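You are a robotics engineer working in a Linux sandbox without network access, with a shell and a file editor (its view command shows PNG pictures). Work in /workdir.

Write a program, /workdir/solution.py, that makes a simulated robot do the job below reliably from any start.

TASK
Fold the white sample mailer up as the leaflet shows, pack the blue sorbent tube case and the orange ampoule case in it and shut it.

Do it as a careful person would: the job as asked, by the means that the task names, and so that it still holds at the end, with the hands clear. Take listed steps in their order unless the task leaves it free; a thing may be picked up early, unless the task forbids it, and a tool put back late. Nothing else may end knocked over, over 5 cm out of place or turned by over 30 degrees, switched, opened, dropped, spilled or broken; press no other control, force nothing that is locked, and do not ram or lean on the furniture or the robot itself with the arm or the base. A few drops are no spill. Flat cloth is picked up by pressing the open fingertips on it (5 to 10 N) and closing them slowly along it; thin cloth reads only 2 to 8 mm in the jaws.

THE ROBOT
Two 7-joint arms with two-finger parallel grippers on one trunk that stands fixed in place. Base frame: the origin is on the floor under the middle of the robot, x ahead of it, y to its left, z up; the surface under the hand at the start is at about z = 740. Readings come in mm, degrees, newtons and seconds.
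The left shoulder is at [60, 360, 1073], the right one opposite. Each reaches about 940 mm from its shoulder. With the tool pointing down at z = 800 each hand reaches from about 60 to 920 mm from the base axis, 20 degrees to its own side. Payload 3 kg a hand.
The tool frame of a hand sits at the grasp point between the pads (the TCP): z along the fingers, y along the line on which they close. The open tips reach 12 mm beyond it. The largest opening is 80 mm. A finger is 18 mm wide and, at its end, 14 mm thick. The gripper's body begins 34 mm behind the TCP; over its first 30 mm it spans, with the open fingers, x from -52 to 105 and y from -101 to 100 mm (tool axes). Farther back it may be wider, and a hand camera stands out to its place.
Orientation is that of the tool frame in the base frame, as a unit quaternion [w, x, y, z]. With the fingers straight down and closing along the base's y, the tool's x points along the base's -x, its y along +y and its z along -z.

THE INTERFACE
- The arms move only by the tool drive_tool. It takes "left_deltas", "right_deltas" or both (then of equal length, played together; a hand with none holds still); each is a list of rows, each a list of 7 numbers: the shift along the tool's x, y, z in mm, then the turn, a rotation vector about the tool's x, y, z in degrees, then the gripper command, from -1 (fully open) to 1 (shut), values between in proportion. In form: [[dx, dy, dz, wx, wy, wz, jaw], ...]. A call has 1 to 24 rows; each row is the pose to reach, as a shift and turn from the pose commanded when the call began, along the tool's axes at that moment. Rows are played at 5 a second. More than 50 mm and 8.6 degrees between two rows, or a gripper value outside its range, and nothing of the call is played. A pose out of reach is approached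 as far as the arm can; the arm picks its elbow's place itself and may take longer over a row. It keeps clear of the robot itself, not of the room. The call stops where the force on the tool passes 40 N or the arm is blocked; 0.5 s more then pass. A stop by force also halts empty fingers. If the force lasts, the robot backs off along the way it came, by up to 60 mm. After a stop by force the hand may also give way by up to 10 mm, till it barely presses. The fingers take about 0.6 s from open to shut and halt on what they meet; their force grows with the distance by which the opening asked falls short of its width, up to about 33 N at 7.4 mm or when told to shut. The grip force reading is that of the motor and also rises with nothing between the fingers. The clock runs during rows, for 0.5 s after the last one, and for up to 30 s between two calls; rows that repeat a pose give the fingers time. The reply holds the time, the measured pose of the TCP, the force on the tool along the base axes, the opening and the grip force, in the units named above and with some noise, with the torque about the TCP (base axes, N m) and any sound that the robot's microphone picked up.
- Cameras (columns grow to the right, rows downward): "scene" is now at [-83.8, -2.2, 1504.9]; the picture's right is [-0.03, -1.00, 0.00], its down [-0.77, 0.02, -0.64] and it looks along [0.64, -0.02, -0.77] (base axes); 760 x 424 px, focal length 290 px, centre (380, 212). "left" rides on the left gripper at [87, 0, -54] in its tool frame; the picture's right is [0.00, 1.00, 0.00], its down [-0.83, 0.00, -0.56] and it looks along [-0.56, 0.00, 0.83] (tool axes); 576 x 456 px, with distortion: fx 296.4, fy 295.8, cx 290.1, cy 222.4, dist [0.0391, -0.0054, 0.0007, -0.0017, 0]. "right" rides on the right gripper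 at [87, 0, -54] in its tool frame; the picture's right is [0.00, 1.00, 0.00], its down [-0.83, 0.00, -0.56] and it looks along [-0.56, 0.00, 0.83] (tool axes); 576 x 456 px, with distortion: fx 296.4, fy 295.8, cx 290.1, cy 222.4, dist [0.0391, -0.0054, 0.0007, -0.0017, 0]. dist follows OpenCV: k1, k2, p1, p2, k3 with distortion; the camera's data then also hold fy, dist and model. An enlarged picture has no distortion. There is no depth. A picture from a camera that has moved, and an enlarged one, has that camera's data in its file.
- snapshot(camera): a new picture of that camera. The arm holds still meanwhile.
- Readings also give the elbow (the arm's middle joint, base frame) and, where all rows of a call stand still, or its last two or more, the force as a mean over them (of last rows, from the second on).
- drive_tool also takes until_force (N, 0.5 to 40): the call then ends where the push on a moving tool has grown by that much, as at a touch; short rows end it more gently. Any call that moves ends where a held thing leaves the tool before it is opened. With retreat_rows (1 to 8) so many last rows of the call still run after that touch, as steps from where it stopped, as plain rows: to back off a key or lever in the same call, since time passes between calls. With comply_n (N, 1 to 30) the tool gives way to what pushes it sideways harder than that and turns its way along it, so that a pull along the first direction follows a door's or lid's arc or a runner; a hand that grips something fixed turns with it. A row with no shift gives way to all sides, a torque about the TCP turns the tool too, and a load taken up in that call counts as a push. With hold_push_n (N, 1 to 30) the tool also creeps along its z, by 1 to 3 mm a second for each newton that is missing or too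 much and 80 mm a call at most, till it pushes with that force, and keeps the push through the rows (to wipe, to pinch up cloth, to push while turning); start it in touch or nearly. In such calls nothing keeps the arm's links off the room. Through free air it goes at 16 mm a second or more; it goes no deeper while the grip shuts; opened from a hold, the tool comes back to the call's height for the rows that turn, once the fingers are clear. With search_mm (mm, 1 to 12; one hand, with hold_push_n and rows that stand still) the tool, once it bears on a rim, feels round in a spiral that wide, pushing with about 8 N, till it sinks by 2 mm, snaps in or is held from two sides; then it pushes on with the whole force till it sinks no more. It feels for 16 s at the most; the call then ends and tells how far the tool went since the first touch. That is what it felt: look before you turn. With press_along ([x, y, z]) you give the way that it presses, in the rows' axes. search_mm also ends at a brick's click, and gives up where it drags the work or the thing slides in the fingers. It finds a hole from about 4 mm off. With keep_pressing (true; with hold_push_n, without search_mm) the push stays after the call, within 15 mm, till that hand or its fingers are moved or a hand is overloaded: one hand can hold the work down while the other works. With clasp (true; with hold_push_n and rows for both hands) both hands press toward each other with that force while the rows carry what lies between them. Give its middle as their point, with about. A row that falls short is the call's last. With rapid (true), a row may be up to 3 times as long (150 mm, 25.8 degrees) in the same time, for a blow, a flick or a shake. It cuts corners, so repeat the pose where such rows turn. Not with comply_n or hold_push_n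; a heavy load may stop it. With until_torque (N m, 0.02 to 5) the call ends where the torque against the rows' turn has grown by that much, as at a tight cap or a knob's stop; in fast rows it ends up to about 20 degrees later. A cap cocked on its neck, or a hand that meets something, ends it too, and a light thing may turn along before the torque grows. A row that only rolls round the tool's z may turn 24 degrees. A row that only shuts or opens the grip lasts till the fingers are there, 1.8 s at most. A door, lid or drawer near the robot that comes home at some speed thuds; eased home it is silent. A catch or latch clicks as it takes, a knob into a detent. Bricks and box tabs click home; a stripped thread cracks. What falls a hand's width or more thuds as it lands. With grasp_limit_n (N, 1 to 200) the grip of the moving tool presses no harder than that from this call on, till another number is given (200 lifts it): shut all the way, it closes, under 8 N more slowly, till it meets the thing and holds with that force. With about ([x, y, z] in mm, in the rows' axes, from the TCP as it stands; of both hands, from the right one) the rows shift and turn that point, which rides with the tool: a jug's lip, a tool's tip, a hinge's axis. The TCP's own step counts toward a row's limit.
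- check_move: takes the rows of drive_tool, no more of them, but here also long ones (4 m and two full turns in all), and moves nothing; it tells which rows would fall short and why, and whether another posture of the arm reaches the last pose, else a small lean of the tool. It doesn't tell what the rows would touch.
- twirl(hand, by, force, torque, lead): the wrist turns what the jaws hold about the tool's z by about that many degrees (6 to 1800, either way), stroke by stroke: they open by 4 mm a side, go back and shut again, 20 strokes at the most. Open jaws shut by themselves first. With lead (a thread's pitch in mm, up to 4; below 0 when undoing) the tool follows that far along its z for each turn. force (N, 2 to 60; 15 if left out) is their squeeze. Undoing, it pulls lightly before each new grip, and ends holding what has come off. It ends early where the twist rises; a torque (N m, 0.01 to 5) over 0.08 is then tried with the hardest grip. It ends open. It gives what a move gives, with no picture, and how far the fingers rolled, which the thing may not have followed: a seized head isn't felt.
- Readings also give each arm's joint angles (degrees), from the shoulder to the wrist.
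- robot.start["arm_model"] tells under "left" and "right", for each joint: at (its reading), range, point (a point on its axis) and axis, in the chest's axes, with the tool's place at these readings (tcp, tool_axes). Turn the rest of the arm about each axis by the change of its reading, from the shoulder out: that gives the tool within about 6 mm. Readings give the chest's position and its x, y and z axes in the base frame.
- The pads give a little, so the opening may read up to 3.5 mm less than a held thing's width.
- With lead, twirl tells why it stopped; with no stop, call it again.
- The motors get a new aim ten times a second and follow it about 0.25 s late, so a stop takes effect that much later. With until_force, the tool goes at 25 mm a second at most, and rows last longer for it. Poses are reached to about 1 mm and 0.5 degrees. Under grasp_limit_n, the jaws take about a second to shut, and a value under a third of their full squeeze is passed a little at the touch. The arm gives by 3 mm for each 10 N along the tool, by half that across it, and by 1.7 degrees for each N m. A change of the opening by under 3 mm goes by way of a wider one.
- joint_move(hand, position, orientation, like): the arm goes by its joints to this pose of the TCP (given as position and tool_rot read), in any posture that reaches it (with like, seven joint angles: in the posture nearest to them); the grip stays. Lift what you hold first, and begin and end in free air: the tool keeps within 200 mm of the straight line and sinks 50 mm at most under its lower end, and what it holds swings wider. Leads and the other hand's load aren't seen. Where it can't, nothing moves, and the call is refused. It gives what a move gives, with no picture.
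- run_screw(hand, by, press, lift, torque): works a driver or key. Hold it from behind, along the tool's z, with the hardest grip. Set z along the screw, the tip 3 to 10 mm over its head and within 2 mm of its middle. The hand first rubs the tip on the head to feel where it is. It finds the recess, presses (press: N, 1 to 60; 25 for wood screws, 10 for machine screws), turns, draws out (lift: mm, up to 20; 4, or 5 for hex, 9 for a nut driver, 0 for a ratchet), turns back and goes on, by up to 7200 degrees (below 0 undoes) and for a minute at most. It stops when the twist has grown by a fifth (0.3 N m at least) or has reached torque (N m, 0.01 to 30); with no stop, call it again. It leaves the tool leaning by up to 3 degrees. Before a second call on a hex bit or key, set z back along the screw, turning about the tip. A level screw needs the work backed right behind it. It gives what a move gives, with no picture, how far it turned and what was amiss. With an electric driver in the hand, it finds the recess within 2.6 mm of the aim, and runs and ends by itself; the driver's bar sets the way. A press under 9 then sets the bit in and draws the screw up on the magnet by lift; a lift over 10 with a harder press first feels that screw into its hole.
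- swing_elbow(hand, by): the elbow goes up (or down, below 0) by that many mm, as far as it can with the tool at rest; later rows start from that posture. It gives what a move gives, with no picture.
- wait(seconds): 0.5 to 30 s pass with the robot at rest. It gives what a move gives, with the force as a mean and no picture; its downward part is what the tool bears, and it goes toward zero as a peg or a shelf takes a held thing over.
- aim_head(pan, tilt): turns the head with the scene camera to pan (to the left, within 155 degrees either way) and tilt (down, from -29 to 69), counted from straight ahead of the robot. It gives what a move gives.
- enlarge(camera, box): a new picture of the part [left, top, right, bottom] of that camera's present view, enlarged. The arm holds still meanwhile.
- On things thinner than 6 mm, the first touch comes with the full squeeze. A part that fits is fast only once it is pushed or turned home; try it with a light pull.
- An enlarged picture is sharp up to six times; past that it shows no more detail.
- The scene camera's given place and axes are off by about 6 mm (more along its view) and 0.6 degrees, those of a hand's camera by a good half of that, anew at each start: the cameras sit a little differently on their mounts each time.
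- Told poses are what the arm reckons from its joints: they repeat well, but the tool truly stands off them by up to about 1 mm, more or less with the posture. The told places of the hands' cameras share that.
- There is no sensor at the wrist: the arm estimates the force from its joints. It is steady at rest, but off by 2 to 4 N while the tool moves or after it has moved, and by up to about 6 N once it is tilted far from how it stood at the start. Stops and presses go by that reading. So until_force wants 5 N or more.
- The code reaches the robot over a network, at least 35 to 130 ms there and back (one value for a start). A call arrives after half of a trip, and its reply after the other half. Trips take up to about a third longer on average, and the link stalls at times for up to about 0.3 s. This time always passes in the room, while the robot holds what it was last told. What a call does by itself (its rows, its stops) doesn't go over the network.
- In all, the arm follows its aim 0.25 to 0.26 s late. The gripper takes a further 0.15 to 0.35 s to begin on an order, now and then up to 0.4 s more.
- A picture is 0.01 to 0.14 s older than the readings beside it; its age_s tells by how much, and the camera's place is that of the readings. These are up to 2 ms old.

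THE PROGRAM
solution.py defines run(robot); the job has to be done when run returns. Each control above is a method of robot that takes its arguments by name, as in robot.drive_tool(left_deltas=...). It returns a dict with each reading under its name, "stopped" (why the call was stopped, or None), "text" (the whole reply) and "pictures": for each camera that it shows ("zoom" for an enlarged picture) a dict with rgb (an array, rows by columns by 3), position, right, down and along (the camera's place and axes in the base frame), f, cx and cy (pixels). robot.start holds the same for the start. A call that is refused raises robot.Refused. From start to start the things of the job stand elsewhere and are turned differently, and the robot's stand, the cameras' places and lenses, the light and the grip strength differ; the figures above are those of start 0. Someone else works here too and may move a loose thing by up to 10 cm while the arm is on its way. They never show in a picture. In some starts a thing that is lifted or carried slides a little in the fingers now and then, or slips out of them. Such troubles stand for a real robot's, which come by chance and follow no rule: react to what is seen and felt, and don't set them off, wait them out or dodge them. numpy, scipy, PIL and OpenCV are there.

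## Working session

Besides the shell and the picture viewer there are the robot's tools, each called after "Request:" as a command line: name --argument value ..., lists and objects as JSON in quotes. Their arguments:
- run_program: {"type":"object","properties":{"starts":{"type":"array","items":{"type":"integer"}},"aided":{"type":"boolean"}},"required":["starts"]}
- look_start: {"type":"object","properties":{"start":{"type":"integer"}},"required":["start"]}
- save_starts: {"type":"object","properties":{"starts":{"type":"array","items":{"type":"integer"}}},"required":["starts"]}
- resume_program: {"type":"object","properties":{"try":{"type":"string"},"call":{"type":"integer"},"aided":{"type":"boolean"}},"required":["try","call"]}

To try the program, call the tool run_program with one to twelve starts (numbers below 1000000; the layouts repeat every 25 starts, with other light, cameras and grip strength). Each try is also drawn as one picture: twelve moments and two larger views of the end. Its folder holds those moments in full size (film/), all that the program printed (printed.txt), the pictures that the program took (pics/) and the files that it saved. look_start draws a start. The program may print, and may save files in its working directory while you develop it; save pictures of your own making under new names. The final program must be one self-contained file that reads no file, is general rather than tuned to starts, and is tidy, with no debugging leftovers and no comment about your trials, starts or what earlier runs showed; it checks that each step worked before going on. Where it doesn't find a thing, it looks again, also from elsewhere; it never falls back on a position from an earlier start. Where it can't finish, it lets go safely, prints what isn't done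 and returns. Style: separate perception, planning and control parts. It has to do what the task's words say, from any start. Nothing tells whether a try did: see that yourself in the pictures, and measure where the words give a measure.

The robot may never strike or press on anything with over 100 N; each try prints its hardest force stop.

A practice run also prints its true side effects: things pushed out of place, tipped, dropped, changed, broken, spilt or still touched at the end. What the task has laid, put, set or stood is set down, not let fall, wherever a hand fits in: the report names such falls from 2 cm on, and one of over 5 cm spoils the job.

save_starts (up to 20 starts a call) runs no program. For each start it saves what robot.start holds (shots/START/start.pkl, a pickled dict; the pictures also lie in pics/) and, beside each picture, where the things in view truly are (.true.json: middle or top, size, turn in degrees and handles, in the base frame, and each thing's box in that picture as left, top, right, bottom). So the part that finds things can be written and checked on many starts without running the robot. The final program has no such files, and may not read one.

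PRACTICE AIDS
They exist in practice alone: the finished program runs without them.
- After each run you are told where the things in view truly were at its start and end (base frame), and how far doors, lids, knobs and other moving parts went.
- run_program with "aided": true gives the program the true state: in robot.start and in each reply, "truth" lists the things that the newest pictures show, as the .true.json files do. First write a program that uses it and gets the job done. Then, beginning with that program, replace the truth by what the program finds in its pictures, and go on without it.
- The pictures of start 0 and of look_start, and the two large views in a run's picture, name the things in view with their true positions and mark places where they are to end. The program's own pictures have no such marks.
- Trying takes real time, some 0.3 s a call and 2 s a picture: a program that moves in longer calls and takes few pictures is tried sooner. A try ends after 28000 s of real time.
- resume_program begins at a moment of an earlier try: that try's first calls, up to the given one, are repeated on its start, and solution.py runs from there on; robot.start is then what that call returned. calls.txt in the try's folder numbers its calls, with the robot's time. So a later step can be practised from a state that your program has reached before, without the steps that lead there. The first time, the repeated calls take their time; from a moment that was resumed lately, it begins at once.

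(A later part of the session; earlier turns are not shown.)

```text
truly, parts that move: white sample mailer front wall turns from 90 (shut) to 0 (open) degrees: 0 at the start, 0 to 141.8 on the way, 87.7 at the end; white sample mailer left front ear turns from 90 (shut) to 0 (open) degrees: -0 at the start, -11.2 to 148.1 on the way, 89.4 at the end; white sample mailer left outer wall turns from 90 (shut) to 0 (open) degrees: -0 at the start, -0 to 90.4 on the way, 89.5 at the end; white sample mailer right front ear turns from 90 (shut) to 0 (open) degrees: -0 at the start, -11.2 to 152 on the way, 89.4 at the end; white sample mailer left wall top turns from 90 (shut) to 0 (open) degrees: 0 at the start, 0 to 98.6 on the way, 85.4 at the end; white sample mailer back wall turns from 90 (shut) to 0 (open) degrees: -0 at the start, -0 to 150 on the way, 86.4 at the end; white sample mailer right outer wall turns from 90 (shut) to 0 (open) degrees: -0 at the start, -0.1 to 90.4 on the way, 89.5 at the end; white sample mailer left inner wall turns from 90 (shut) to 0 (open) degrees: 0 at the start, 0 to 107.1 on the way, 93.9 at the end
back wall: the right arm was stopped (stopped in row 3 (left hand): the force on the tool passed its limit at 40 N (the readings)
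The mailer is folded, packed and shut.

start 20458: the program ran to its end; ended at 917 s after 442 calls; force stops 0; side effects: none; picture: runs/066_start20458/film.png
truly, at the start (base frame, mm): white sample mailer middle [468.0, -181.0, 741.0], turned -79.0 degrees; blue sorbent tube case middle [657.0, 95.0, 752.0], turned -132.0 degrees; white sample mailer inside top [472.0, -180.0, 743.0], turned -79.0 degrees; orange ampoule case middle [595.0, 152.0, 752.0], turned -132.0 degrees; white sample mailer right back ear middle [570.0, -277.0, 741.0], turned to 0.0 degrees (shut 90.0, open 0.0); white sample mailer right wall top middle [497.0, -334.0, 741.0], turned to 0.0 degrees (shut 90.0, open 0.0); white sample mailer right outer wall middle [491.0, -302.0, 741.0], turned to -0.0 degrees (shut 90.0, open 0.0); white sample mailer right inner wall middle [503.0, -366.0, 741.0], turned to 0.0 degrees (shut 90.0, open 0.0); white sample mailer right lid wing middle [651.0, -252.0, 741.0], turned to 0.0 degrees (shut 90.0, open 0.0); white sample mailer back wall middle [550.0, -165.0, 741.0], turned to -0.0 degrees (shut 90.0, open 0.0); white sample mailer right front ear middle [409.0, -308.0, 741.0], turned to -0.0 degrees (shut 90.0, open 0.0); white sample mailer lid middle [631.0, -150.0, 741.0], turned to -0.0 degrees (shut 90.0, open 0.0); grey post tray middle [626.0, 123.0, 744.0], turned -132.0 degrees; white sample mailer front wall middle [386.0, -197.0, 741.0], turned to -0.0 degrees (shut 90.0, open 0.0); white sample mailer tuck flap middle [708.0, -135.0, 741.0], turned to -0.0 degrees (shut 90.0, open 0.0); white sample mailer left back ear middle [528.0, -54.0, 741.0], turned to 0.0 degrees (shut 90.0, open 0.0)
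truly, at the end (base frame, mm): white sample mailer middle [576.0, -162.0, 741.0], turned -92.0 degrees; blue sorbent tube case middle [581.0, -159.0, 751.0], turned -92.0 degrees; orange ampoule case middle [580.0, -158.0, 767.0], turned -92.0 degrees; white sample mailer right wall top middle [574.0, -252.0, 801.0], turned to 87.4 degrees (shut 90.0, open 0.0); white sample mailer right front ear middle [542.0, -251.0, 771.0], turned to 89.4 degrees (shut 90.0, open 0.0); white sample mailer right outer wall middle [573.0, -256.0, 771.0], turned to 89.5 degrees (shut 90.0, open 0.0); white sample mailer right inner wall middle [574.0, -249.0, 772.0], turned to 91.9 degrees (shut 90.0, open 0.0); white sample mailer right lid wing middle [578.0, -242.0, 777.0], turned to 97.3 degrees (shut 90.0, open 0.0); grey post tray middle [626.0, 123.0, 744.0], turned -132.0 degrees; white sample mailer lid middle [580.0, -162.0, 798.0], turned to 94.2 degrees (shut 90.0, open 0.0); white sample mailer front wall middle [521.0, -161.0, 771.0], turned to 87.7 degrees (shut 90.0, open 0.0); white sample mailer tuck flap middle [526.0, -161.0, 770.0], turned to 84.9 degrees (shut 90.0, open 0.0)
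truly, parts that move: white sample mailer right back ear turns from 90 (shut) to 0 (open) degrees: 0 at the start, -35.6 to 146.4 on the way, 89.4 at the end; white sample mailer right wall top turns from 90 (shut) to 0 (open) degrees: 0 at the start, -0.6 to 91.3 on the way, 87.4 at the end; white sample mailer right outer wall turns from 90 (shut) to 0 (open) degrees: -0 at the start, -0.2 to 90.4 on the way, 89.5 at the end; white sample mailer right inner wall turns from 90 (shut) to 0 (open) degrees: 0 at the start, 0 to 107.3 on the way, 91.9 at the end; white sample mailer right lid wing turns from 90 (shut) to 0 (open) degrees: 0 at the start, -0.6 to 172 on the way, 97.3 at the end; white sample mailer back wall turns from 90 (shut) to 0 (open) degrees: -0 at the start, -0 to 149.9 on the way, 87.3 at the end; white sample mailer right front ear turns from 90 (shut) to 0 (open) degrees: -0 at the start, -10.4 to 149.5 on the way, 89.4 at the end; white sample mailer lid turns from 90 (shut) to 0 (open) degrees: -0 at the start, -105.4 to 94.2 on the way, 94.2 at the end
The mailer is folded, packed and shut.

start 48203: the program ran to its end; ended at 880 s after 427 calls; force stops 1, the hardest at 40 N; side effects: none; picture: runs/066_start48203/film.png
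truly, at the start (base frame, mm): white sample mailer middle [459.0, -218.0, 741.0], turned -77.0 degrees; blue sorbent tube case middle [623.0, 193.0, 752.0], turned 58.0 degrees; white sample mailer inside top [463.0, -217.0, 743.0], turned -77.0 degrees; orange ampoule case middle [695.0, 149.0, 752.0], turned 58.0 degrees; grey post tray middle [659.0, 171.0, 744.0], turned 58.0 degrees; white sample mailer left inner wall middle [417.0, -34.0, 741.0], turned to 0.0 degrees (shut 90.0, open 0.0); white sample mailer right back ear middle [564.0, -310.0, 741.0], turned to 0.0 degrees (shut 90.0, open 0.0); white sample mailer right lid wing middle [644.0, -282.0, 741.0], turned to 0.0 degrees (shut 90.0, open 0.0); white sample mailer left lid wing middle [598.0, -80.0, 741.0], turned to 0.0 degrees (shut 90.0, open 0.0); white sample mailer left back ear middle [514.0, -89.0, 741.0], turned to 0.0 degrees (shut 90.0, open 0.0); white sample mailer left wall top middle [424.0, -66.0, 741.0], turned to 0.0 degrees (shut 90.0, open 0.0); white sample mailer right outer wall middle [486.0, -338.0, 741.0], turned to -0.0 degrees (shut 90.0, open 0.0); white sample mailer back wall middle [540.0, -199.0, 741.0], turned to -0.0 degrees (shut 90.0, open 0.0); white sample mailer right wall top middle [493.0, -370.0, 741.0], turned to 0.0 degrees (shut 90.0, open 0.0); white sample mailer lid middle [620.0, -181.0, 741.0], turned to -0.0 degrees (shut 90.0, open 0.0); white sample mailer right inner wall middle [500.0, -401.0, 741.0], turned to 0.0 degrees (shut 90.0, open 0.0)
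truly, at the end (base frame, mm): white sample mailer middle [562.0, -165.0, 741.0], turned -92.0 degrees; blue sorbent tube case middle [568.0, -165.0, 751.0], turned 88.0 degrees; orange ampoule case middle [567.0, -166.0, 767.0], turned 89.0 degrees; white sample mailer right wall top middle [559.0, -255.0, 801.0], turned to 87.4 degrees (shut 90.0, open 0.0); white sample mailer right front ear middle [528.0, -254.0, 770.0], turned to 89.4 degrees (shut 90.0, open 0.0); white sample mailer right outer wall middle [559.0, -259.0, 771.0], turned to 89.5 degrees (shut 90.0, open 0.0); white sample mailer right inner wall middle [560.0, -252.0, 772.0], turned to 91.9 degrees (shut 90.0, open 0.0); white sample mailer right lid wing middle [565.0, -245.0, 777.0], turned to 97.4 degrees (shut 90.0, open 0.0); grey post tray middle [659.0, 171.0, 744.0], turned 58.0 degrees; white sample mailer lid middle [567.0, -165.0, 798.0], turned to 95.3 degrees (shut 90.0, open 0.0); white sample mailer front wall middle [507.0, -164.0, 771.0], turned to 88.0 degrees (shut 90.0, open 0.0); white sample mailer tuck flap middle [513.0, -164.0, 770.0], turned to 83.7 degrees (shut 90.0, open 0.0)
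truly, parts that move: white sample mailer left inner wall turns from 90 (shut) to 0 (open) degrees: 0 at the start, 0 to 109.9 on the way, 96.4 at the end; white sample mailer right back ear turns from 90 (shut) to 0 (open) degrees: 0 at the start, -31.2 to 143.5 on the way, 89.4 at the end; white sample mailer right lid wing turns from 90 (shut) to 0 (open) degrees: 0 at the start, -0.3 to 172 on the way, 97.4 at the end; white sample mailer left lid wing turns from 90 (shut) to 0 (open) degrees: 0 at the start, -0.6 to 172 on the way, 97 at the end; white sample mailer left back ear turns from 90 (shut) to 0 (open) degrees: 0 at the start, -31.2 to 146.1 on the way, 89.4 at the end; white sample mailer left wall top turns from 90 (shut) to 0 (open) degrees: 0 at the start, 0 to 99.3 on the way, 82.9 at the end; white sample mailer right outer wall turns from 90 (shut) to 0 (open) degrees: -0 at the start, -0.2 to 90.5 on the way, 89.5 at the end; white sample mailer back wall turns from 90 (shut) to 0 (open) degrees: -0 at the start, -0 to 148.9 on the way, 84.3 at the end
front wall: the right arm was stopped (stopped in row 1 (right hand): the force on the tool passed its limit at 40 N (the reading)
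The mailer is folded, packed and shut.

start 91777: the program ran to its end; ended at 952 s after 458 calls; force stops 0; side effects: none; picture: runs/066_start91777/film.png
truly, at the start (base frame, mm): white sample mailer middle [743.0, -148.0, 741.0], turned 135.0 degrees; blue sorbent tube case middle [854.0, 158.0, 752.0], turned -109.0 degrees; white sample mailer inside top [740.0, -151.0, 743.0], turned 135.0 degrees; orange ampoule case middle [774.0, 186.0, 752.0], turned -109.0 degrees; white sample mailer right lid wing middle [553.0, -193.0, 741.0], turned to 0.0 degrees (shut 90.0, open 0.0); white sample mailer tuck flap middle [572.0, -321.0, 741.0], turned to -0.0 degrees (shut 90.0, open 0.0); white sample mailer lid middle [627.0, -265.0, 741.0], turned to -0.0 degrees (shut 90.0, open 0.0); white sample mailer right back ear middle [605.0, -126.0, 741.0], turned to 0.0 degrees (shut 90.0, open 0.0); white sample mailer back wall middle [684.0, -207.0, 741.0], turned to -0.0 degrees (shut 90.0, open 0.0); white sample mailer right outer wall middle [656.0, -61.0, 741.0], turned to -0.0 degrees (shut 90.0, open 0.0); white sample mailer right wall top middle [632.0, -38.0, 741.0], turned to 0.0 degrees (shut 90.0, open 0.0); white sample mailer left lid wing middle [700.0, -339.0, 741.0], turned to 0.0 degrees (shut 90.0, open 0.0); white sample mailer right inner wall middle [609.0, -16.0, 741.0], turned to 0.0 degrees (shut 90.0, open 0.0); white sample mailer left back ear middle [766.0, -286.0, 741.0], turned to 0.0 degrees (shut 90.0, open 0.0)
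truly, at the end (base frame, mm): white sample mailer middle [591.0, -187.0, 741.0], turned -94.0 degrees; blue sorbent tube case middle [596.0, -189.0, 751.0], turned -93.0 degrees; orange ampoule case middle [593.0, -189.0, 767.0], turned -94.0 degrees; white sample mailer right wall top middle [585.0, -277.0, 801.0], turned to 88.1 degrees (shut 90.0, open 0.0); white sample mailer right front ear middle [554.0, -275.0, 771.0], turned to 89.4 degrees (shut 90.0, open 0.0); white sample mailer right outer wall middle [585.0, -280.0, 771.0], turned to 89.5 degrees (shut 90.0, open 0.0); white sample mailer right inner wall middle [586.0, -273.0, 772.0], turned to 91.2 degrees (shut 90.0, open 0.0); white sample mailer right lid wing middle [588.0, -266.0, 777.0], turned to 97.1 degrees (shut 90.0, open 0.0); white sample mailer lid middle [593.0, -187.0, 798.0], turned to 92.7 degrees (shut 90.0, open 0.0); white sample mailer front wall middle [536.0, -183.0, 771.0], turned to 87.6 degrees (shut 90.0, open 0.0); white sample mailer tuck flap middle [541.0, -184.0, 770.0], turned to 86.6 degrees (shut 90.0, open 0.0)
truly, parts that move: white sample mailer right lid wing turns from 90 (shut) to 0 (open) degrees: 0 at the start, -0.3 to 172 on the way, 97.1 at the end; white sample mailer tuck flap turns from 90 (shut) to 0 (open) degrees: -0 at the start, -0 to 109.2 on the way, 86.6 at the end; white sample mailer lid turns from 90 (shut) to 0 (open) degrees: -0 at the start, -105.3 to 92.7 on the way, 92.7 at the end; white sample mailer right back ear turns from 90 (shut) to 0 (open) degrees: 0 at the start, -31.4 to 145.7 on the way, 89.5 at the end; white sample mailer back wall turns from 90 (shut) to 0 (open) degrees: -0 at the start, -0 to 148.9 on the way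, 89.8 at the end; white sample mailer right outer wall turns from 90 (shut) to 0 (open) degrees: -0 at the start, -0.1 to 90.4 on the way, 89.5 at the end; white sample mailer right wall top turns from 90 (shut) to 0 (open) degrees: 0 at the start, -0.5 to 92.3 on the way, 88.1 at the end; white sample mailer left lid wing turns from 90 (shut) to 0 (open) degrees: 0 at the start, -0.4 to 172 on the way, 97.6 at the end
lid: the lid catches on its way in
The mailer is folded, packed and shut.

start 150015: the program ran to its end; ended at 880 s after 411 calls; force stops 0; side effects: none; picture: runs/066_start150015/film.png
truly, at the start (base frame, mm): white sample mailer middle [525.0, -219.0, 741.0], turned -87.0 degrees; blue sorbent tube case middle [715.0, 107.0, 752.0], turned -98.0 degrees; white sample mailer inside top [529.0, -218.0, 743.0], turned -87.0 degrees; orange ampoule case middle [631.0, 120.0, 752.0], turned -98.0 degrees; white sample mailer right front ear middle [449.0, -336.0, 741.0], turned to -0.0 degrees (shut 90.0, open 0.0); white sample mailer front wall middle [442.0, -223.0, 741.0], turned to 0.0 degrees (shut 90.0, open 0.0); white sample mailer right outer wall middle [532.0, -342.0, 741.0], turned to -0.0 degrees (shut 90.0, open 0.0); white sample mailer right wall top middle [533.0, -374.0, 741.0], turned to 0.0 degrees (shut 90.0, open 0.0); white sample mailer right inner wall middle [535.0, -407.0, 741.0], turned to 0.0 degrees (shut 90.0, open 0.0); white sample mailer right back ear middle [613.0, -328.0, 741.0], turned to 0.0 degrees (shut 90.0, open 0.0); white sample mailer left front ear middle [438.0, -109.0, 741.0], turned to -0.0 degrees (shut 90.0, open 0.0); grey post tray middle [673.0, 113.0, 744.0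], turned -98.0 degrees; white sample mailer back wall middle [609.0, -214.0, 741.0], turned to -0.0 degrees (shut 90.0, open 0.0); white sample mailer left outer wall middle [519.0, -96.0, 741.0], turned to -0.0 degrees (shut 90.0, open 0.0); white sample mailer left inner wall middle [516.0, -31.0, 741.0], turned to 0.0 degrees (shut 90.0, open 0.0); white sample mailer left wall top middle [518.0, -63.0, 741.0], turned to 0.0 degrees (shut 90.0, open 0.0)
truly, at the end (base frame, mm): white sample mailer middle [574.0, -203.0, 741.0], turned -93.0 degrees; blue sorbent tube case middle [577.0, -201.0, 751.0], turned -93.0 degrees; orange ampoule case middle [577.0, -201.0, 767.0], turned -94.0 degrees; white sample mailer right wall top middle [569.0, -293.0, 801.0], turned to 87.6 degrees (shut 90.0, open 0.0); white sample mailer right front ear middle [538.0, -291.0, 770.0], turned to 89.4 degrees (shut 90.0, open 0.0); white sample mailer right outer wall middle [569.0, -296.0, 771.0], turned to 89.5 degrees (shut 90.0, open 0.0); white sample mailer right inner wall middle [569.0, -289.0, 772.0], turned to 91.7 degrees (shut 90.0, open 0.0); white sample mailer right lid wing middle [573.0, -282.0, 777.0], turned to 97.2 degrees (shut 90.0, open 0.0); white sample mailer lid middle [577.0, -203.0, 798.0], turned to 93.8 degrees (shut 90.0, open 0.0); white sample mailer front wall middle [519.0, -200.0, 771.0], turned to 87.9 degrees (shut 90.0, open 0.0); white sample mailer tuck flap middle [524.0, -200.0, 770.0], turned to 85.4 degrees (shut 90.0, open 0.0); white sample mailer back wall middle [629.0, -206.0, 771.0], turned to 88.6 degrees (shut 90.0, open 0.0); grey post tray middle [673.0, 113.0, 744.0], turned -98.0 degrees
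truly, parts that move: white sample mailer right front ear turns from 90 (shut) to 0 (open) degrees: -0 at the start, -11 to 149.6 on the way, 89.4 at the end; white sample mailer front wall turns from 90 (shut) to 0 (open) degrees: 0 at the start, 0 to 141.7 on the way, 87.9 at the end; white sample mailer right outer wall turns from 90 (shut) to 0 (open) degrees: -0 at the start, -0.1 to 90.4 on the way, 89.5 at the end; white sample mailer right wall top turns from 90 (shut) to 0 (open) degrees: 0 at the start, -0.5 to 89.8 on the way, 87.6 at the end; white sample mailer right inner wall turns from 90 (shut) to 0 (open) degrees: 0 at the start, 0 to 110.5 on the way, 91.7 at the end; white sample mailer right back ear turns from 90 (shut) to 0 (open) degrees: 0 at the start, -32.9 to 146.1 on the way, 89.5 at the end; white sample mailer left front ear turns from 90 (shut) to 0 (open) degrees: -0 at the start, -11 to 147.5 on the way, 89.5 at the end; white sample mailer back wall turns from 90 (shut) to 0 (open) degrees: -0 at the start, -0 to 149.3 on the way, 88.6 at the end
The mailer is folded, packed and shut.

start 333318: the program ran to its end; ended at 916 s after 422 calls; force stops 0; side effects: none; picture: runs/066_start333318/film.png
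truly, at the start (base frame, mm): white sample mailer middle [619.0, -254.0, 741.0], turned -34.0 degrees; blue sorbent tube case middle [744.0, 226.0, 752.0], turned -34.0 degrees; white sample mailer inside top [621.0, -251.0, 743.0], turned -34.0 degrees; orange ampoule case middle [696.0, 156.0, 752.0], turned -34.0 degrees; white sample mailer left front ear middle [479.0, -259.0, 741.0], turned to -0.0 degrees (shut 90.0, open 0.0); white sample mailer front wall middle [573.0, -323.0, 741.0], turned to 0.0 degrees (shut 90.0, open 0.0); white sample mailer left outer wall middle [517.0, -186.0, 741.0], turned to -0.0 degrees (shut 90.0, open 0.0); white sample mailer left wall top middle [490.0, -168.0, 741.0], turned to 0.0 degrees (shut 90.0, open 0.0); white sample mailer left inner wall middle [463.0, -150.0, 741.0], turned to 0.0 degrees (shut 90.0, open 0.0); white sample mailer right front ear middle [668.0, -386.0, 741.0], turned to -0.0 degrees (shut 90.0, open 0.0); white sample mailer left back ear middle [570.0, -123.0, 741.0], turned to 0.0 degrees (shut 90.0, open 0.0); white sample mailer back wall middle [666.0, -185.0, 741.0], turned to -0.0 degrees (shut 90.0, open 0.0); grey post tray middle [720.0, 191.0, 744.0], turned -34.0 degrees; white sample mailer right outer wall middle [721.0, -323.0, 741.0], turned to -0.0 degrees (shut 90.0, open 0.0); white sample mailer right wall top middle [749.0, -341.0, 741.0], turned to 0.0 degrees (shut 90.0, open 0.0); white sample mailer right back ear middle [759.0, -249.0, 741.0], turned to 0.0 degrees (shut 90.0, open 0.0)
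truly, at the end (base frame, mm): white sample mailer middle [600.0, -185.0, 741.0], turned -92.0 degrees; blue sorbent tube case middle [605.0, -184.0, 751.0], turned -92.0 degrees; orange ampoule case middle [605.0, -184.0, 767.0], turned -92.0 degrees; white sample mailer right wall top middle [597.0, -275.0, 801.0], turned to 88.7 degrees (shut 90.0, open 0.0); white sample mailer right front ear middle [566.0, -274.0, 771.0], turned to 89.4 degrees (shut 90.0, open 0.0); white sample mailer right outer wall middle [597.0, -278.0, 771.0], turned to 89.5 degrees (shut 90.0, open 0.0); white sample mailer right inner wall middle [598.0, -271.0, 772.0], turned to 90.6 degrees (shut 90.0, open 0.0); white sample mailer right lid wing middle [603.0, -264.0, 777.0], turned to 97.5 degrees (shut 90.0, open 0.0); white sample mailer right back ear middle [629.0, -276.0, 771.0], turned to 89.4 degrees (shut 90.0, open 0.0); white sample mailer front wall middle [545.0, -183.0, 771.0], turned to 87.5 degrees (shut 90.0, open 0.0); white sample mailer tuck flap middle [551.0, -183.0, 771.0], turned to 84.0 degrees (shut 90.0, open 0.0); white sample mailer lid middle [605.0, -185.0, 799.0], turned to 95.0 degrees (shut 90.0, open 0.0); grey post tray middle [720.0, 191.0, 744.0], turned -34.0 degrees
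truly, parts that move: white sample mailer left front ear turns from 90 (shut) to 0 (open) degrees: -0 at the start, -8.5 to 147.9 on the way, 89.4 at the end; white sample mailer front wall turns from 90 (shut) to 0 (open) degrees: 0 at the start, 0 to 140.5 on the way, 87.5 at the end; white sample mailer left outer wall turns from 90 (shut) to 0 (open) degrees: -0 at the start, -0 to 90.4 on the way, 89.5 at the end; white sample mailer left wall top turns from 90 (shut) to 0 (open) degrees: 0 at the start, 0 to 98.9 on the way, 87.7 at the end; white sample mailer left inner wall turns from 90 (shut) to 0 (open) degrees: 0 at the start, 0 to 93.1 on the way, 91.6 at the end; white sample mailer right front ear turns from 90 (shut) to 0 (open) degrees: -0 at the start, -8.5 to 150.8 on the way, 89.4 at the end; white sample mailer left back ear turns from 90 (shut) to 0 (open) degrees: 0 at the start, -32.1 to 145.4 on the way, 89.4 at the end; white sample mailer back wall turns from 90 (shut) to 0 (open) degrees: -0 at the start, -0.1 to 149.1 on the way, 86.3 at the end
The mailer is folded, packed and shut.

start 512420: the program ran to its end; ended at 941 s after 461 calls; force stops 1, the hardest at 40 N; side effects: none; picture: runs/066_start512420/film.png
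truly, at the start (base frame, mm): white sample mailer middle [624.0, -288.0, 741.0], turned -122.0 degrees; blue sorbent tube case middle [645.0, 141.0, 752.0], turned 48.0 degrees; white sample mailer inside top [627.0, -290.0, 743.0], turned -122.0 degrees; orange ampoule case middle [707.0, 84.0, 752.0], turned 48.0 degrees; white sample mailer right front ear middle [494.0, -341.0, 741.0], turned to -0.0 degrees (shut 90.0, open 0.0); white sample mailer front wall middle [553.0, -244.0, 741.0], turned to 0.0 degrees (shut 90.0, open 0.0); white sample mailer right outer wall middle [559.0, -392.0, 741.0], turned to -0.0 degrees (shut 90.0, open 0.0); white sample mailer right wall top middle [541.0, -420.0, 741.0], turned to 0.0 degrees (shut 90.0, open 0.0); white sample mailer right inner wall middle [524.0, -447.0, 741.0], turned to 0.0 degrees (shut 90.0, open 0.0); white sample mailer left front ear middle [614.0, -148.0, 741.0], turned to -0.0 degrees (shut 90.0, open 0.0); white sample mailer right back ear middle [634.0, -427.0, 741.0], turned to 0.0 degrees (shut 90.0, open 0.0); white sample mailer left outer wall middle [689.0, -183.0, 741.0], turned to -0.0 degrees (shut 90.0, open 0.0); white sample mailer back wall middle [695.0, -332.0, 741.0], turned to -0.0 degrees (shut 90.0, open 0.0); white sample mailer left wall top middle [706.0, -155.0, 741.0], turned to 0.0 degrees (shut 90.0, open 0.0); white sample mailer left back ear middle [754.0, -235.0, 741.0], turned to 0.0 degrees (shut 90.0, open 0.0); white sample mailer left inner wall middle [723.0, -128.0, 741.0], turned to 0.0 degrees (shut 90.0, open 0.0)
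truly, at the end (base frame, mm): white sample mailer middle [579.0, -142.0, 741.0], turned -90.0 degrees; blue sorbent tube case middle [584.0, -140.0, 751.0], turned 90.0 degrees; orange ampoule case middle [582.0, -140.0, 767.0], turned 92.0 degrees; white sample mailer right wall top middle [579.0, -232.0, 801.0], turned to 86.8 degrees (shut 90.0, open 0.0); white sample mailer right front ear middle [548.0, -232.0, 770.0], turned to 89.4 degrees (shut 90.0, open 0.0); white sample mailer right outer wall middle [579.0, -235.0, 771.0], turned to 89.5 degrees (shut 90.0, open 0.0); white sample mailer right inner wall middle [579.0, -228.0, 772.0], turned to 92.5 degrees (shut 90.0, open 0.0); white sample mailer right lid wing middle [584.0, -221.0, 778.0], turned to 96.7 degrees (shut 90.0, open 0.0); white sample mailer front wall middle [524.0, -141.0, 771.0], turned to 88.0 degrees (shut 90.0, open 0.0); grey post tray middle [676.0, 112.0, 744.0], turned 48.0 degrees; white sample mailer lid middle [584.0, -142.0, 799.0], turned to 94.7 degrees (shut 90.0, open 0.0); white sample mailer tuck flap middle [530.0, -141.0, 772.0], turned to 84.3 degrees (shut 90.0, open 0.0)
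truly, parts that move: white sample mailer right front ear turns from 90 (shut) to 0 (open) degrees: -0 at the start, -7.9 to 149.3 on the way, 89.4 at the end; white sample mailer front wall turns from 90 (shut) to 0 (open) degrees: 0 at the start, 0 to 140.2 on the way, 88 at the end; white sample mailer right outer wall turns from 90 (shut) to 0 (open) degrees: -0 at the start, -0.5 to 90.4 on the way, 89.5 at the end; white sample mailer right wall top turns from 90 (shut) to 0 (open) degrees: 0 at the start, -0.6 to 87.3 on the way, 86.8 at the end; white sample mailer right inner wall turns from 90 (shut) to 0 (open) degrees: 0 at the start, 0 to 107.9 on the way, 92.5 at the end; white sample mailer left front ear turns from 90 (shut) to 0 (open) degrees: -0 at the start, -7.9 to 151 on the way, 89.4 at the end; white sample mailer right back ear turns from 90 (shut) to 0 (open) degrees: 0 at the start, -29.4 to 142.7 on the way, 89.4 at the end; white sample mailer left outer wall turns from 90 (shut) to 0 (open) degrees: -0 at the start, -0 to 90.4 on the way, 89.5 at the end
back wall: the right arm was stopped (stopped in row 2 (left hand): the force on the tool passed its limit at 40 N (the readings)
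The mailer is folded, packed and shut.

start 640091: the program ran to its end; ended at 931 s after 440 calls; force stops 1, the hardest at 40 N; side effects: none; picture: runs/066_start640091/film.png
truly, at the start (base frame, mm): white sample mailer middle [607.0, -187.0, 741.0], turned 161.0 degrees; blue sorbent tube case middle [688.0, 91.0, 752.0], turned -83.0 degrees; white sample mailer inside top [605.0, -191.0, 743.0], turned 161.0 degrees; orange ampoule case middle [604.0, 81.0, 752.0], turned -83.0 degrees; white sample mailer lid middle [553.0, -343.0, 741.0], turned to -0.0 degrees (shut 90.0, open 0.0); white sample mailer back wall middle [580.0, -266.0, 741.0], turned to -0.0 degrees (shut 90.0, open 0.0); white sample mailer left lid wing middle [651.0, -377.0, 741.0], turned to 0.0 degrees (shut 90.0, open 0.0); white sample mailer tuck flap middle [528.0, -417.0, 741.0], turned to -0.0 degrees (shut 90.0, open 0.0); white sample mailer left back ear middle [688.0, -301.0, 741.0], turned to 0.0 degrees (shut 90.0, open 0.0); white sample mailer right lid wing middle [455.0, -311.0, 741.0], turned to 0.0 degrees (shut 90.0, open 0.0); white sample mailer right back ear middle [473.0, -228.0, 741.0], turned to 0.0 degrees (shut 90.0, open 0.0); white sample mailer left outer wall middle [723.0, -226.0, 741.0], turned to -0.0 degrees (shut 90.0, open 0.0); grey post tray middle [646.0, 86.0, 744.0], turned -83.0 degrees; white sample mailer left wall top middle [754.0, -237.0, 741.0], turned to 0.0 degrees (shut 90.0, open 0.0); white sample mailer right outer wall middle [490.0, -147.0, 741.0], turned to -0.0 degrees (shut 90.0, open 0.0); white sample mailer left inner wall middle [785.0, -247.0, 741.0], turned to 0.0 degrees (shut 90.0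, open 0.0)
truly, at the end (base frame, mm): white sample mailer middle [577.0, -143.0, 741.0], turned -92.0 degrees; blue sorbent tube case middle [581.0, -140.0, 751.0], turned -91.0 degrees; white sample mailer inside top [581.0, -144.0, 743.0], turned -92.0 degrees; orange ampoule case middle [581.0, -141.0, 767.0], turned -92.0 degrees; white sample mailer right wall top middle [574.0, -234.0, 801.0], turned to 86.8 degrees (shut 90.0, open 0.0); white sample mailer right front ear middle [543.0, -232.0, 771.0], turned to 89.4 degrees (shut 90.0, open 0.0); white sample mailer right outer wall middle [574.0, -237.0, 771.0], turned to 89.5 degrees (shut 90.0, open 0.0); white sample mailer right inner wall middle [574.0, -230.0, 772.0], turned to 92.5 degrees (shut 90.0, open 0.0); white sample mailer right lid wing middle [579.0, -223.0, 777.0], turned to 97.5 degrees (shut 90.0, open 0.0); grey post tray middle [646.0, 86.0, 744.0], turned -83.0 degrees; white sample mailer lid middle [582.0, -144.0, 799.0], turned to 94.8 degrees (shut 90.0, open 0.0); white sample mailer front wall middle [522.0, -142.0, 771.0], turned to 87.4 degrees (shut 90.0, open 0.0); white sample mailer tuck flap middle [528.0, -142.0, 771.0], turned to 84.3 degrees (shut 90.0, open 0.0)
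truly, parts that move: white sample mailer lid turns from 90 (shut) to 0 (open) degrees: -0 at the start, -105.3 to 94.8 on the way, 94.8 at the end; white sample mailer back wall turns from 90 (shut) to 0 (open) degrees: -0 at the start, -0 to 148.9 on the way, 86.9 at the end; white sample mailer left lid wing turns from 90 (shut) to 0 (open) degrees: 0 at the start, -0.4 to 172 on the way, 96.8 at the end; white sample mailer tuck flap turns from 90 (shut) to 0 (open) degrees: -0 at the start, -0 to 109.3 on the way, 84.3 at the end; white sample mailer left back ear turns from 90 (shut) to 0 (open) degrees: 0 at the start, -31.4 to 144.4 on the way, 89.4 at the end; white sample mailer right lid wing turns from 90 (shut) to 0 (open) degrees: 0 at the start, -0.4 to 172 on the way, 97.5 at the end; white sample mailer right back ear turns from 90 (shut) to 0 (open) degrees: 0 at the start, -31.4 to 141.3 on the way, 89.4 at the end; white sample mailer left outer wall turns from 90 (shut) to 0 (open) degrees: -0 at the start, -0 to 90.5 on the way, 89.5 at the end
front wall: the left arm was stopped (stopped in row 3 (left hand): the force on the tool passed its limit at 40 N (the readings)
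The mailer is folded, packed and shut.

start 777705: the program ran to its end; ended at 893 s after 416 calls; force stops 0; side effects: none; picture: runs/066_start777705/film.png
truly, at the start (base frame, mm): white sample mailer middle [583.0, -155.0, 741.0], turned -101.0 degrees; blue sorbent tube case middle [673.0, 170.0, 752.0], turned -141.0 degrees; white sample mailer inside top [587.0, -156.0, 743.0], turned -101.0 degrees; orange ampoule case middle [621.0, 236.0, 752.0], turned -141.0 degrees; grey post tray middle [647.0, 203.0, 744.0], turned -141.0 degrees; white sample mailer right front ear middle [480.0, -250.0, 741.0], turned to -0.0 degrees (shut 90.0, open 0.0); white sample mailer right outer wall middle [559.0, -275.0, 741.0], turned to -0.0 degrees (shut 90.0, open 0.0); white sample mailer front wall middle [502.0, -139.0, 741.0], turned to 0.0 degrees (shut 90.0, open 0.0); white sample mailer right wall top middle [553.0, -308.0, 741.0], turned to 0.0 degrees (shut 90.0, open 0.0); white sample mailer right inner wall middle [546.0, -339.0, 741.0], turned to 0.0 degrees (shut 90.0, open 0.0); white sample mailer left inner wall middle [620.0, 30.0, 741.0], turned to 0.0 degrees (shut 90.0, open 0.0); white sample mailer right back ear middle [642.0, -282.0, 741.0], turned to 0.0 degrees (shut 90.0, open 0.0); white sample mailer left front ear middle [525.0, -27.0, 741.0], turned to -0.0 degrees (shut 90.0, open 0.0); white sample mailer left wall top middle [614.0, -2.0, 741.0], turned to 0.0 degrees (shut 90.0, open 0.0); white sample mailer back wall middle [665.0, -171.0, 741.0], turned to -0.0 degrees (shut 90.0, open 0.0); white sample mailer left outer wall middle [608.0, -34.0, 741.0], turned to -0.0 degrees (shut 90.0,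 open 0.0)
truly, at the end (base frame, mm): white sample mailer middle [597.0, -182.0, 741.0], turned -92.0 degrees; blue sorbent tube case middle [599.0, -181.0, 751.0], turned -92.0 degrees; orange ampoule case middle [598.0, -182.0, 767.0], turned -92.0 degrees; white sample mailer right wall top middle [594.0, -272.0, 801.0], turned to 87.2 degrees (shut 90.0, open 0.0); white sample mailer right front ear middle [562.0, -271.0, 770.0], turned to 89.4 degrees (shut 90.0, open 0.0); white sample mailer right outer wall middle [593.0, -275.0, 771.0], turned to 89.5 degrees (shut 90.0, open 0.0); white sample mailer right inner wall middle [594.0, -268.0, 772.0], turned to 92.1 degrees (shut 90.0, open 0.0); white sample mailer right lid wing middle [598.0, -261.0, 777.0], turned to 98.4 degrees (shut 90.0, open 0.0); grey post tray middle [647.0, 203.0, 744.0], turned -141.0 degrees; white sample mailer front wall middle [542.0, -180.0, 771.0], turned to 88.0 degrees (shut 90.0, open 0.0); white sample mailer lid middle [600.0, -182.0, 799.0], turned to 94.1 degrees (shut 90.0, open 0.0); white sample mailer tuck flap middle [547.0, -180.0, 771.0], turned to 85.0 degrees (shut 90.0, open 0.0)
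truly, parts that move: white sample mailer right front ear turns from 90 (shut) to 0 (open) degrees: -0 at the start, -10.2 to 148.2 on the way, 89.4 at the end; white sample mailer right outer wall turns from 90 (shut) to 0 (open) degrees: -0 at the start, -0.3 to 90.4 on the way, 89.5 at the end; white sample mailer front wall turns from 90 (shut) to 0 (open) degrees: 0 at the start, 0 to 141.3 on the way, 88 at the end; white sample mailer right wall top turns from 90 (shut) to 0 (open) degrees: 0 at the start, -0.5 to 89.4 on the way, 87.2 at the end; white sample mailer right inner wall turns from 90 (shut) to 0 (open) degrees: 0 at the start, 0 to 110.4 on the way, 92.1 at the end; white sample mailer left inner wall turns from 90 (shut) to 0 (open) degrees: 0 at the start, 0 to 109.4 on the way, 92.7 at the end; white sample mailer right back ear turns from 90 (shut) to 0 (open) degrees: 0 at the start, -28.9 to 145.6 on the way, 89.4 at the end; white sample mailer left front ear turns from 90 (shut) to 0 (open) degrees: -0 at the start, -10.2 to 150.2 on the way, 89.5 at the end
The mailer is folded, packed and shut.

start 998836: the program ran to its end; ended at 1080 s after 525 calls; force stops 0; side effects: none; picture: runs/066_start998836/film.png
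truly, at the start (base frame, mm): white sample mailer middle [608.0, -311.0, 741.0], turned -167.0 degrees; blue sorbent tube case middle [604.0, 18.0, 752.0], turned -43.0 degrees; white sample mailer inside top [609.0, -315.0, 743.0], turned -167.0 degrees; orange ampoule case middle [546.0, -43.0, 752.0], turned -43.0 degrees; white sample mailer right back ear middle [516.0, -417.0, 741.0], turned to 0.0 degrees (shut 90.0, open 0.0); white sample mailer right lid wing middle [546.0, -496.0, 741.0], turned to 0.0 degrees (shut 90.0, open 0.0); white sample mailer right wall top middle [456.0, -347.0, 741.0], turned to -0.0 degrees (shut 90.0, open 0.0); grey post tray middle [575.0, -13.0, 744.0], turned -43.0 degrees; white sample mailer right inner wall middle [425.0, -354.0, 741.0], turned to -0.0 degrees (shut 90.0, open 0.0); white sample mailer right outer wall middle [488.0, -339.0, 741.0], turned to -0.0 degrees (shut 90.0, open 0.0); white sample mailer back wall middle [627.0, -392.0, 741.0], turned to -0.0 degrees (shut 90.0, open 0.0); white sample mailer lid middle [646.0, -472.0, 741.0], turned to -0.0 degrees (shut 90.0, open 0.0); white sample mailer right front ear middle [478.0, -257.0, 741.0], turned to -0.0 degrees (shut 90.0, open 0.0); white sample mailer tuck flap middle [664.0, -548.0, 741.0], turned to -0.0 degrees (shut 90.0, open 0.0); white sample mailer front wall middle [589.0, -230.0, 741.0], turned to 0.0 degrees (shut 90.0, open 0.0); white sample mailer left lid wing middle [747.0, -449.0, 741.0], turned to 0.0 degrees (shut 90.0, open 0.0)
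truly, at the end (base frame, mm): white sample mailer middle [526.0, -265.0, 741.0], turned -103.0 degrees; blue sorbent tube case middle [532.0, -263.0, 751.0], turned -103.0 degrees; white sample mailer inside top [530.0, -266.0, 743.0], turned -103.0 degrees; orange ampoule case middle [533.0, -262.0, 767.0], turned -104.0 degrees; white sample mailer right wall top middle [505.0, -352.0, 801.0], turned to 87.0 degrees (shut 90.0, open 0.0); white sample mailer right front ear middle [475.0, -345.0, 771.0], turned to 89.4 degrees (shut 90.0, open 0.0); white sample mailer right outer wall middle [504.0, -356.0, 771.0], turned to 89.5 degrees (shut 90.0, open 0.0); white sample mailer right lid wing middle [510.0, -342.0, 777.0], turned to 97.1 degrees (shut 90.0, open 0.0); white sample mailer right inner wall middle [506.0, -349.0, 772.0], turned to 92.3 degrees (shut 90.0, open 0.0); white sample mailer lid middle [527.0, -265.0, 798.0], turned to 92.4 degrees (shut 90.0, open 0.0); white sample mailer front wall middle [472.0, -252.0, 771.0], turned to 87.7 degrees (shut 90.0, open 0.0); white sample mailer tuck flap middle [476.0, -253.0, 770.0], turned to 86.9 degrees (shut 90.0, open 0.0); white sample mailer back wall middle [578.0, -277.0, 771.0], turned to 89.9 degrees (shut 90.0, open 0.0); white sample mailer left wall top middle [546.0, -177.0, 801.0], turned to 85.6 degrees (shut 90.0, open 0.0); white sample mailer left lid wing middle [546.0, -188.0, 777.0], turned to 97.7 degrees (shut 90.0, open 0.0); white sample mailer left inner wall middle [545.0, -180.0, 772.0], turned to 93.7 degrees (shut 90.0, open 0.0)
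truly, parts that move: white sample mailer right back ear turns from 90 (shut) to 0 (open) degrees: 0 at the start, -32.5 to 142.9 on the way, 89.5 at the end; white sample mailer right lid wing turns from 90 (shut) to 0 (open) degrees: 0 at the start, -0.4 to 172 on the way, 97.1 at the end; white sample mailer right wall top turns from 90 (shut) to 0 (open) degrees: -0 at the start, -0.6 to 88.9 on the way, 87 at the end; white sample mailer right inner wall turns from 90 (shut) to 0 (open) degrees: -0 at the start, -0 to 110.5 on the way, 92.3 at the end; white sample mailer right outer wall turns from 90 (shut) to 0 (open) degrees: -0 at the start, -0.1 to 90.4 on the way, 89.5 at the end; white sample mailer back wall turns from 90 (shut) to 0 (open) degrees: -0 at the start, -0.1 to 149.2 on the way, 89.9 at the end; white sample mailer lid turns from 90 (shut) to 0 (open) degrees: -0 at the start, -105 to 92.5 on the way, 92.4 at the end; white sample mailer right front ear turns from 90 (shut) to 0 (open) degrees: -0 at the start, -6.7 to 150.7 on the way, 89.4 at the end
orange case: the left arm was stopped (stopped in row 10 (left hand): the held thing left the tool; the commanded pose is now the)
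lid: the lid catches on its way in
The mailer is folded, packed and shut.
```

```bash
cd /workdir && python3 - <<'E'
from PIL import Image, ImageDraw
import glob,os
ss=[224,1349,7312,20458,48203,91777,150015,333318,512420,640091,777705,998836]
W,H=400,224
out=Image.new('RGB',(W*4,H*3))
for i,s in enumerate(ss):
    p=sorted(glob.glob(f'runs/066_start{s}/pics/*zoom*.png'))
    im=Image.open(p[-1]).convert('RGB'); im.thumbnail((W,H))
    ImageDraw.Draw(im).text((4,4),str(s),fill=(255,255,0))
    out.paste(im,((i%4)*W,(i//4)*H))
out.save('v.png')
p=sorted(glob.glob('runs/066_start998836/pics/*.png'))[-36:]
W,H=266,170
out=Image.new('RGB',(W*6,H*6))
for i,f in enumerate(p):
    im=Image.open(f).convert('RGB'); im.thumbnail((W,H))
    ImageDraw.Draw(im).text((4,4),os.path.basename(f),fill=(255,255,0))
    out.paste(im,((i%6)*W,(i//6)*H))
out.save('v2.png')
E
cmp solution.py src_064/final.py && echo unchanged
```

```text
unchanged
```

View /workdir/v.png

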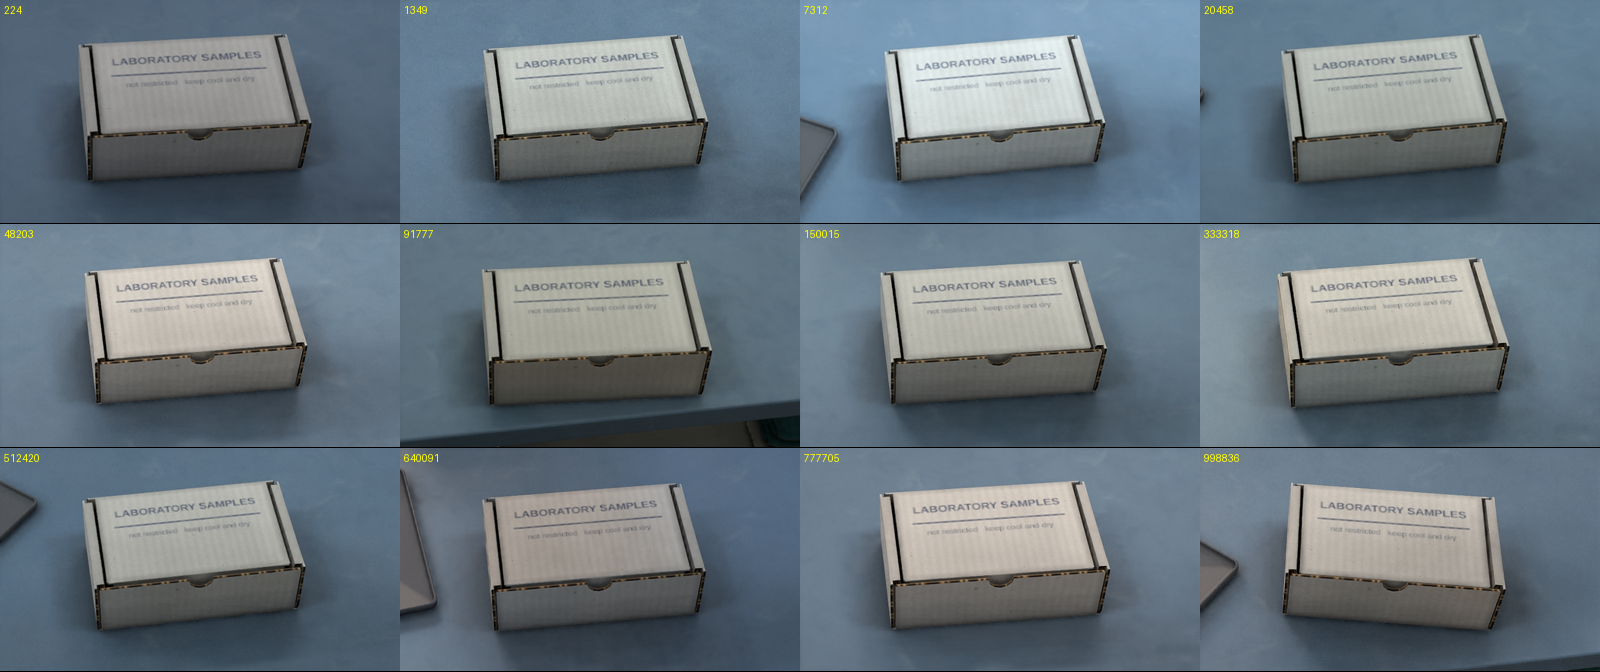

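View /workdir/v2.png

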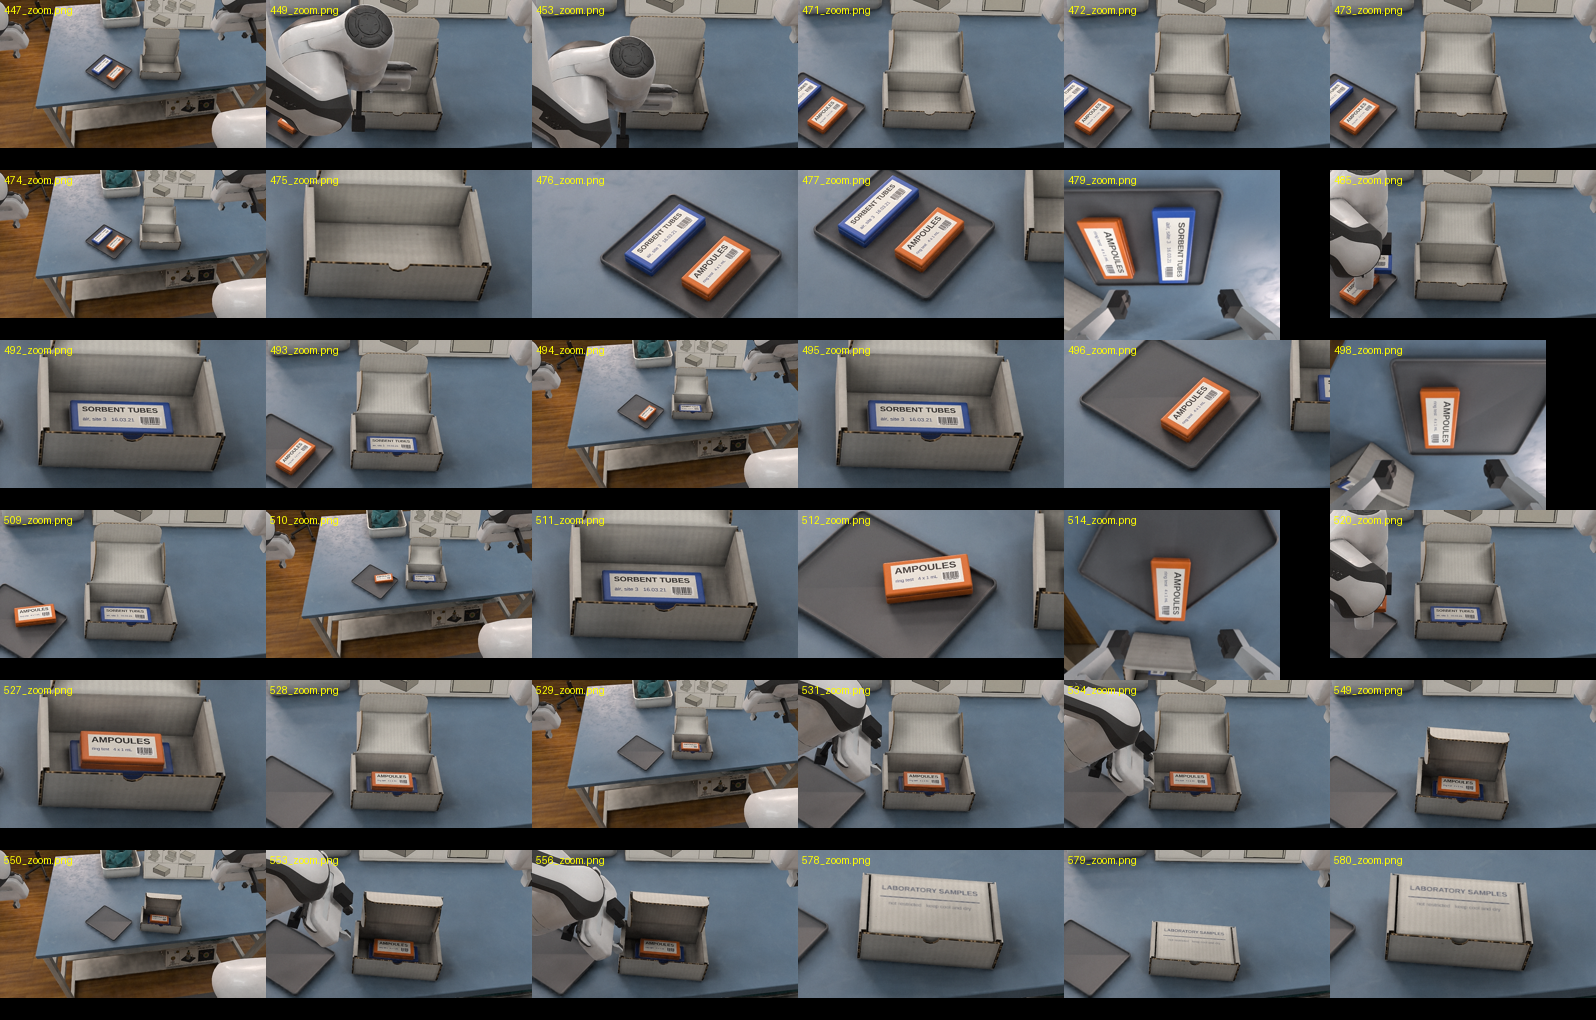

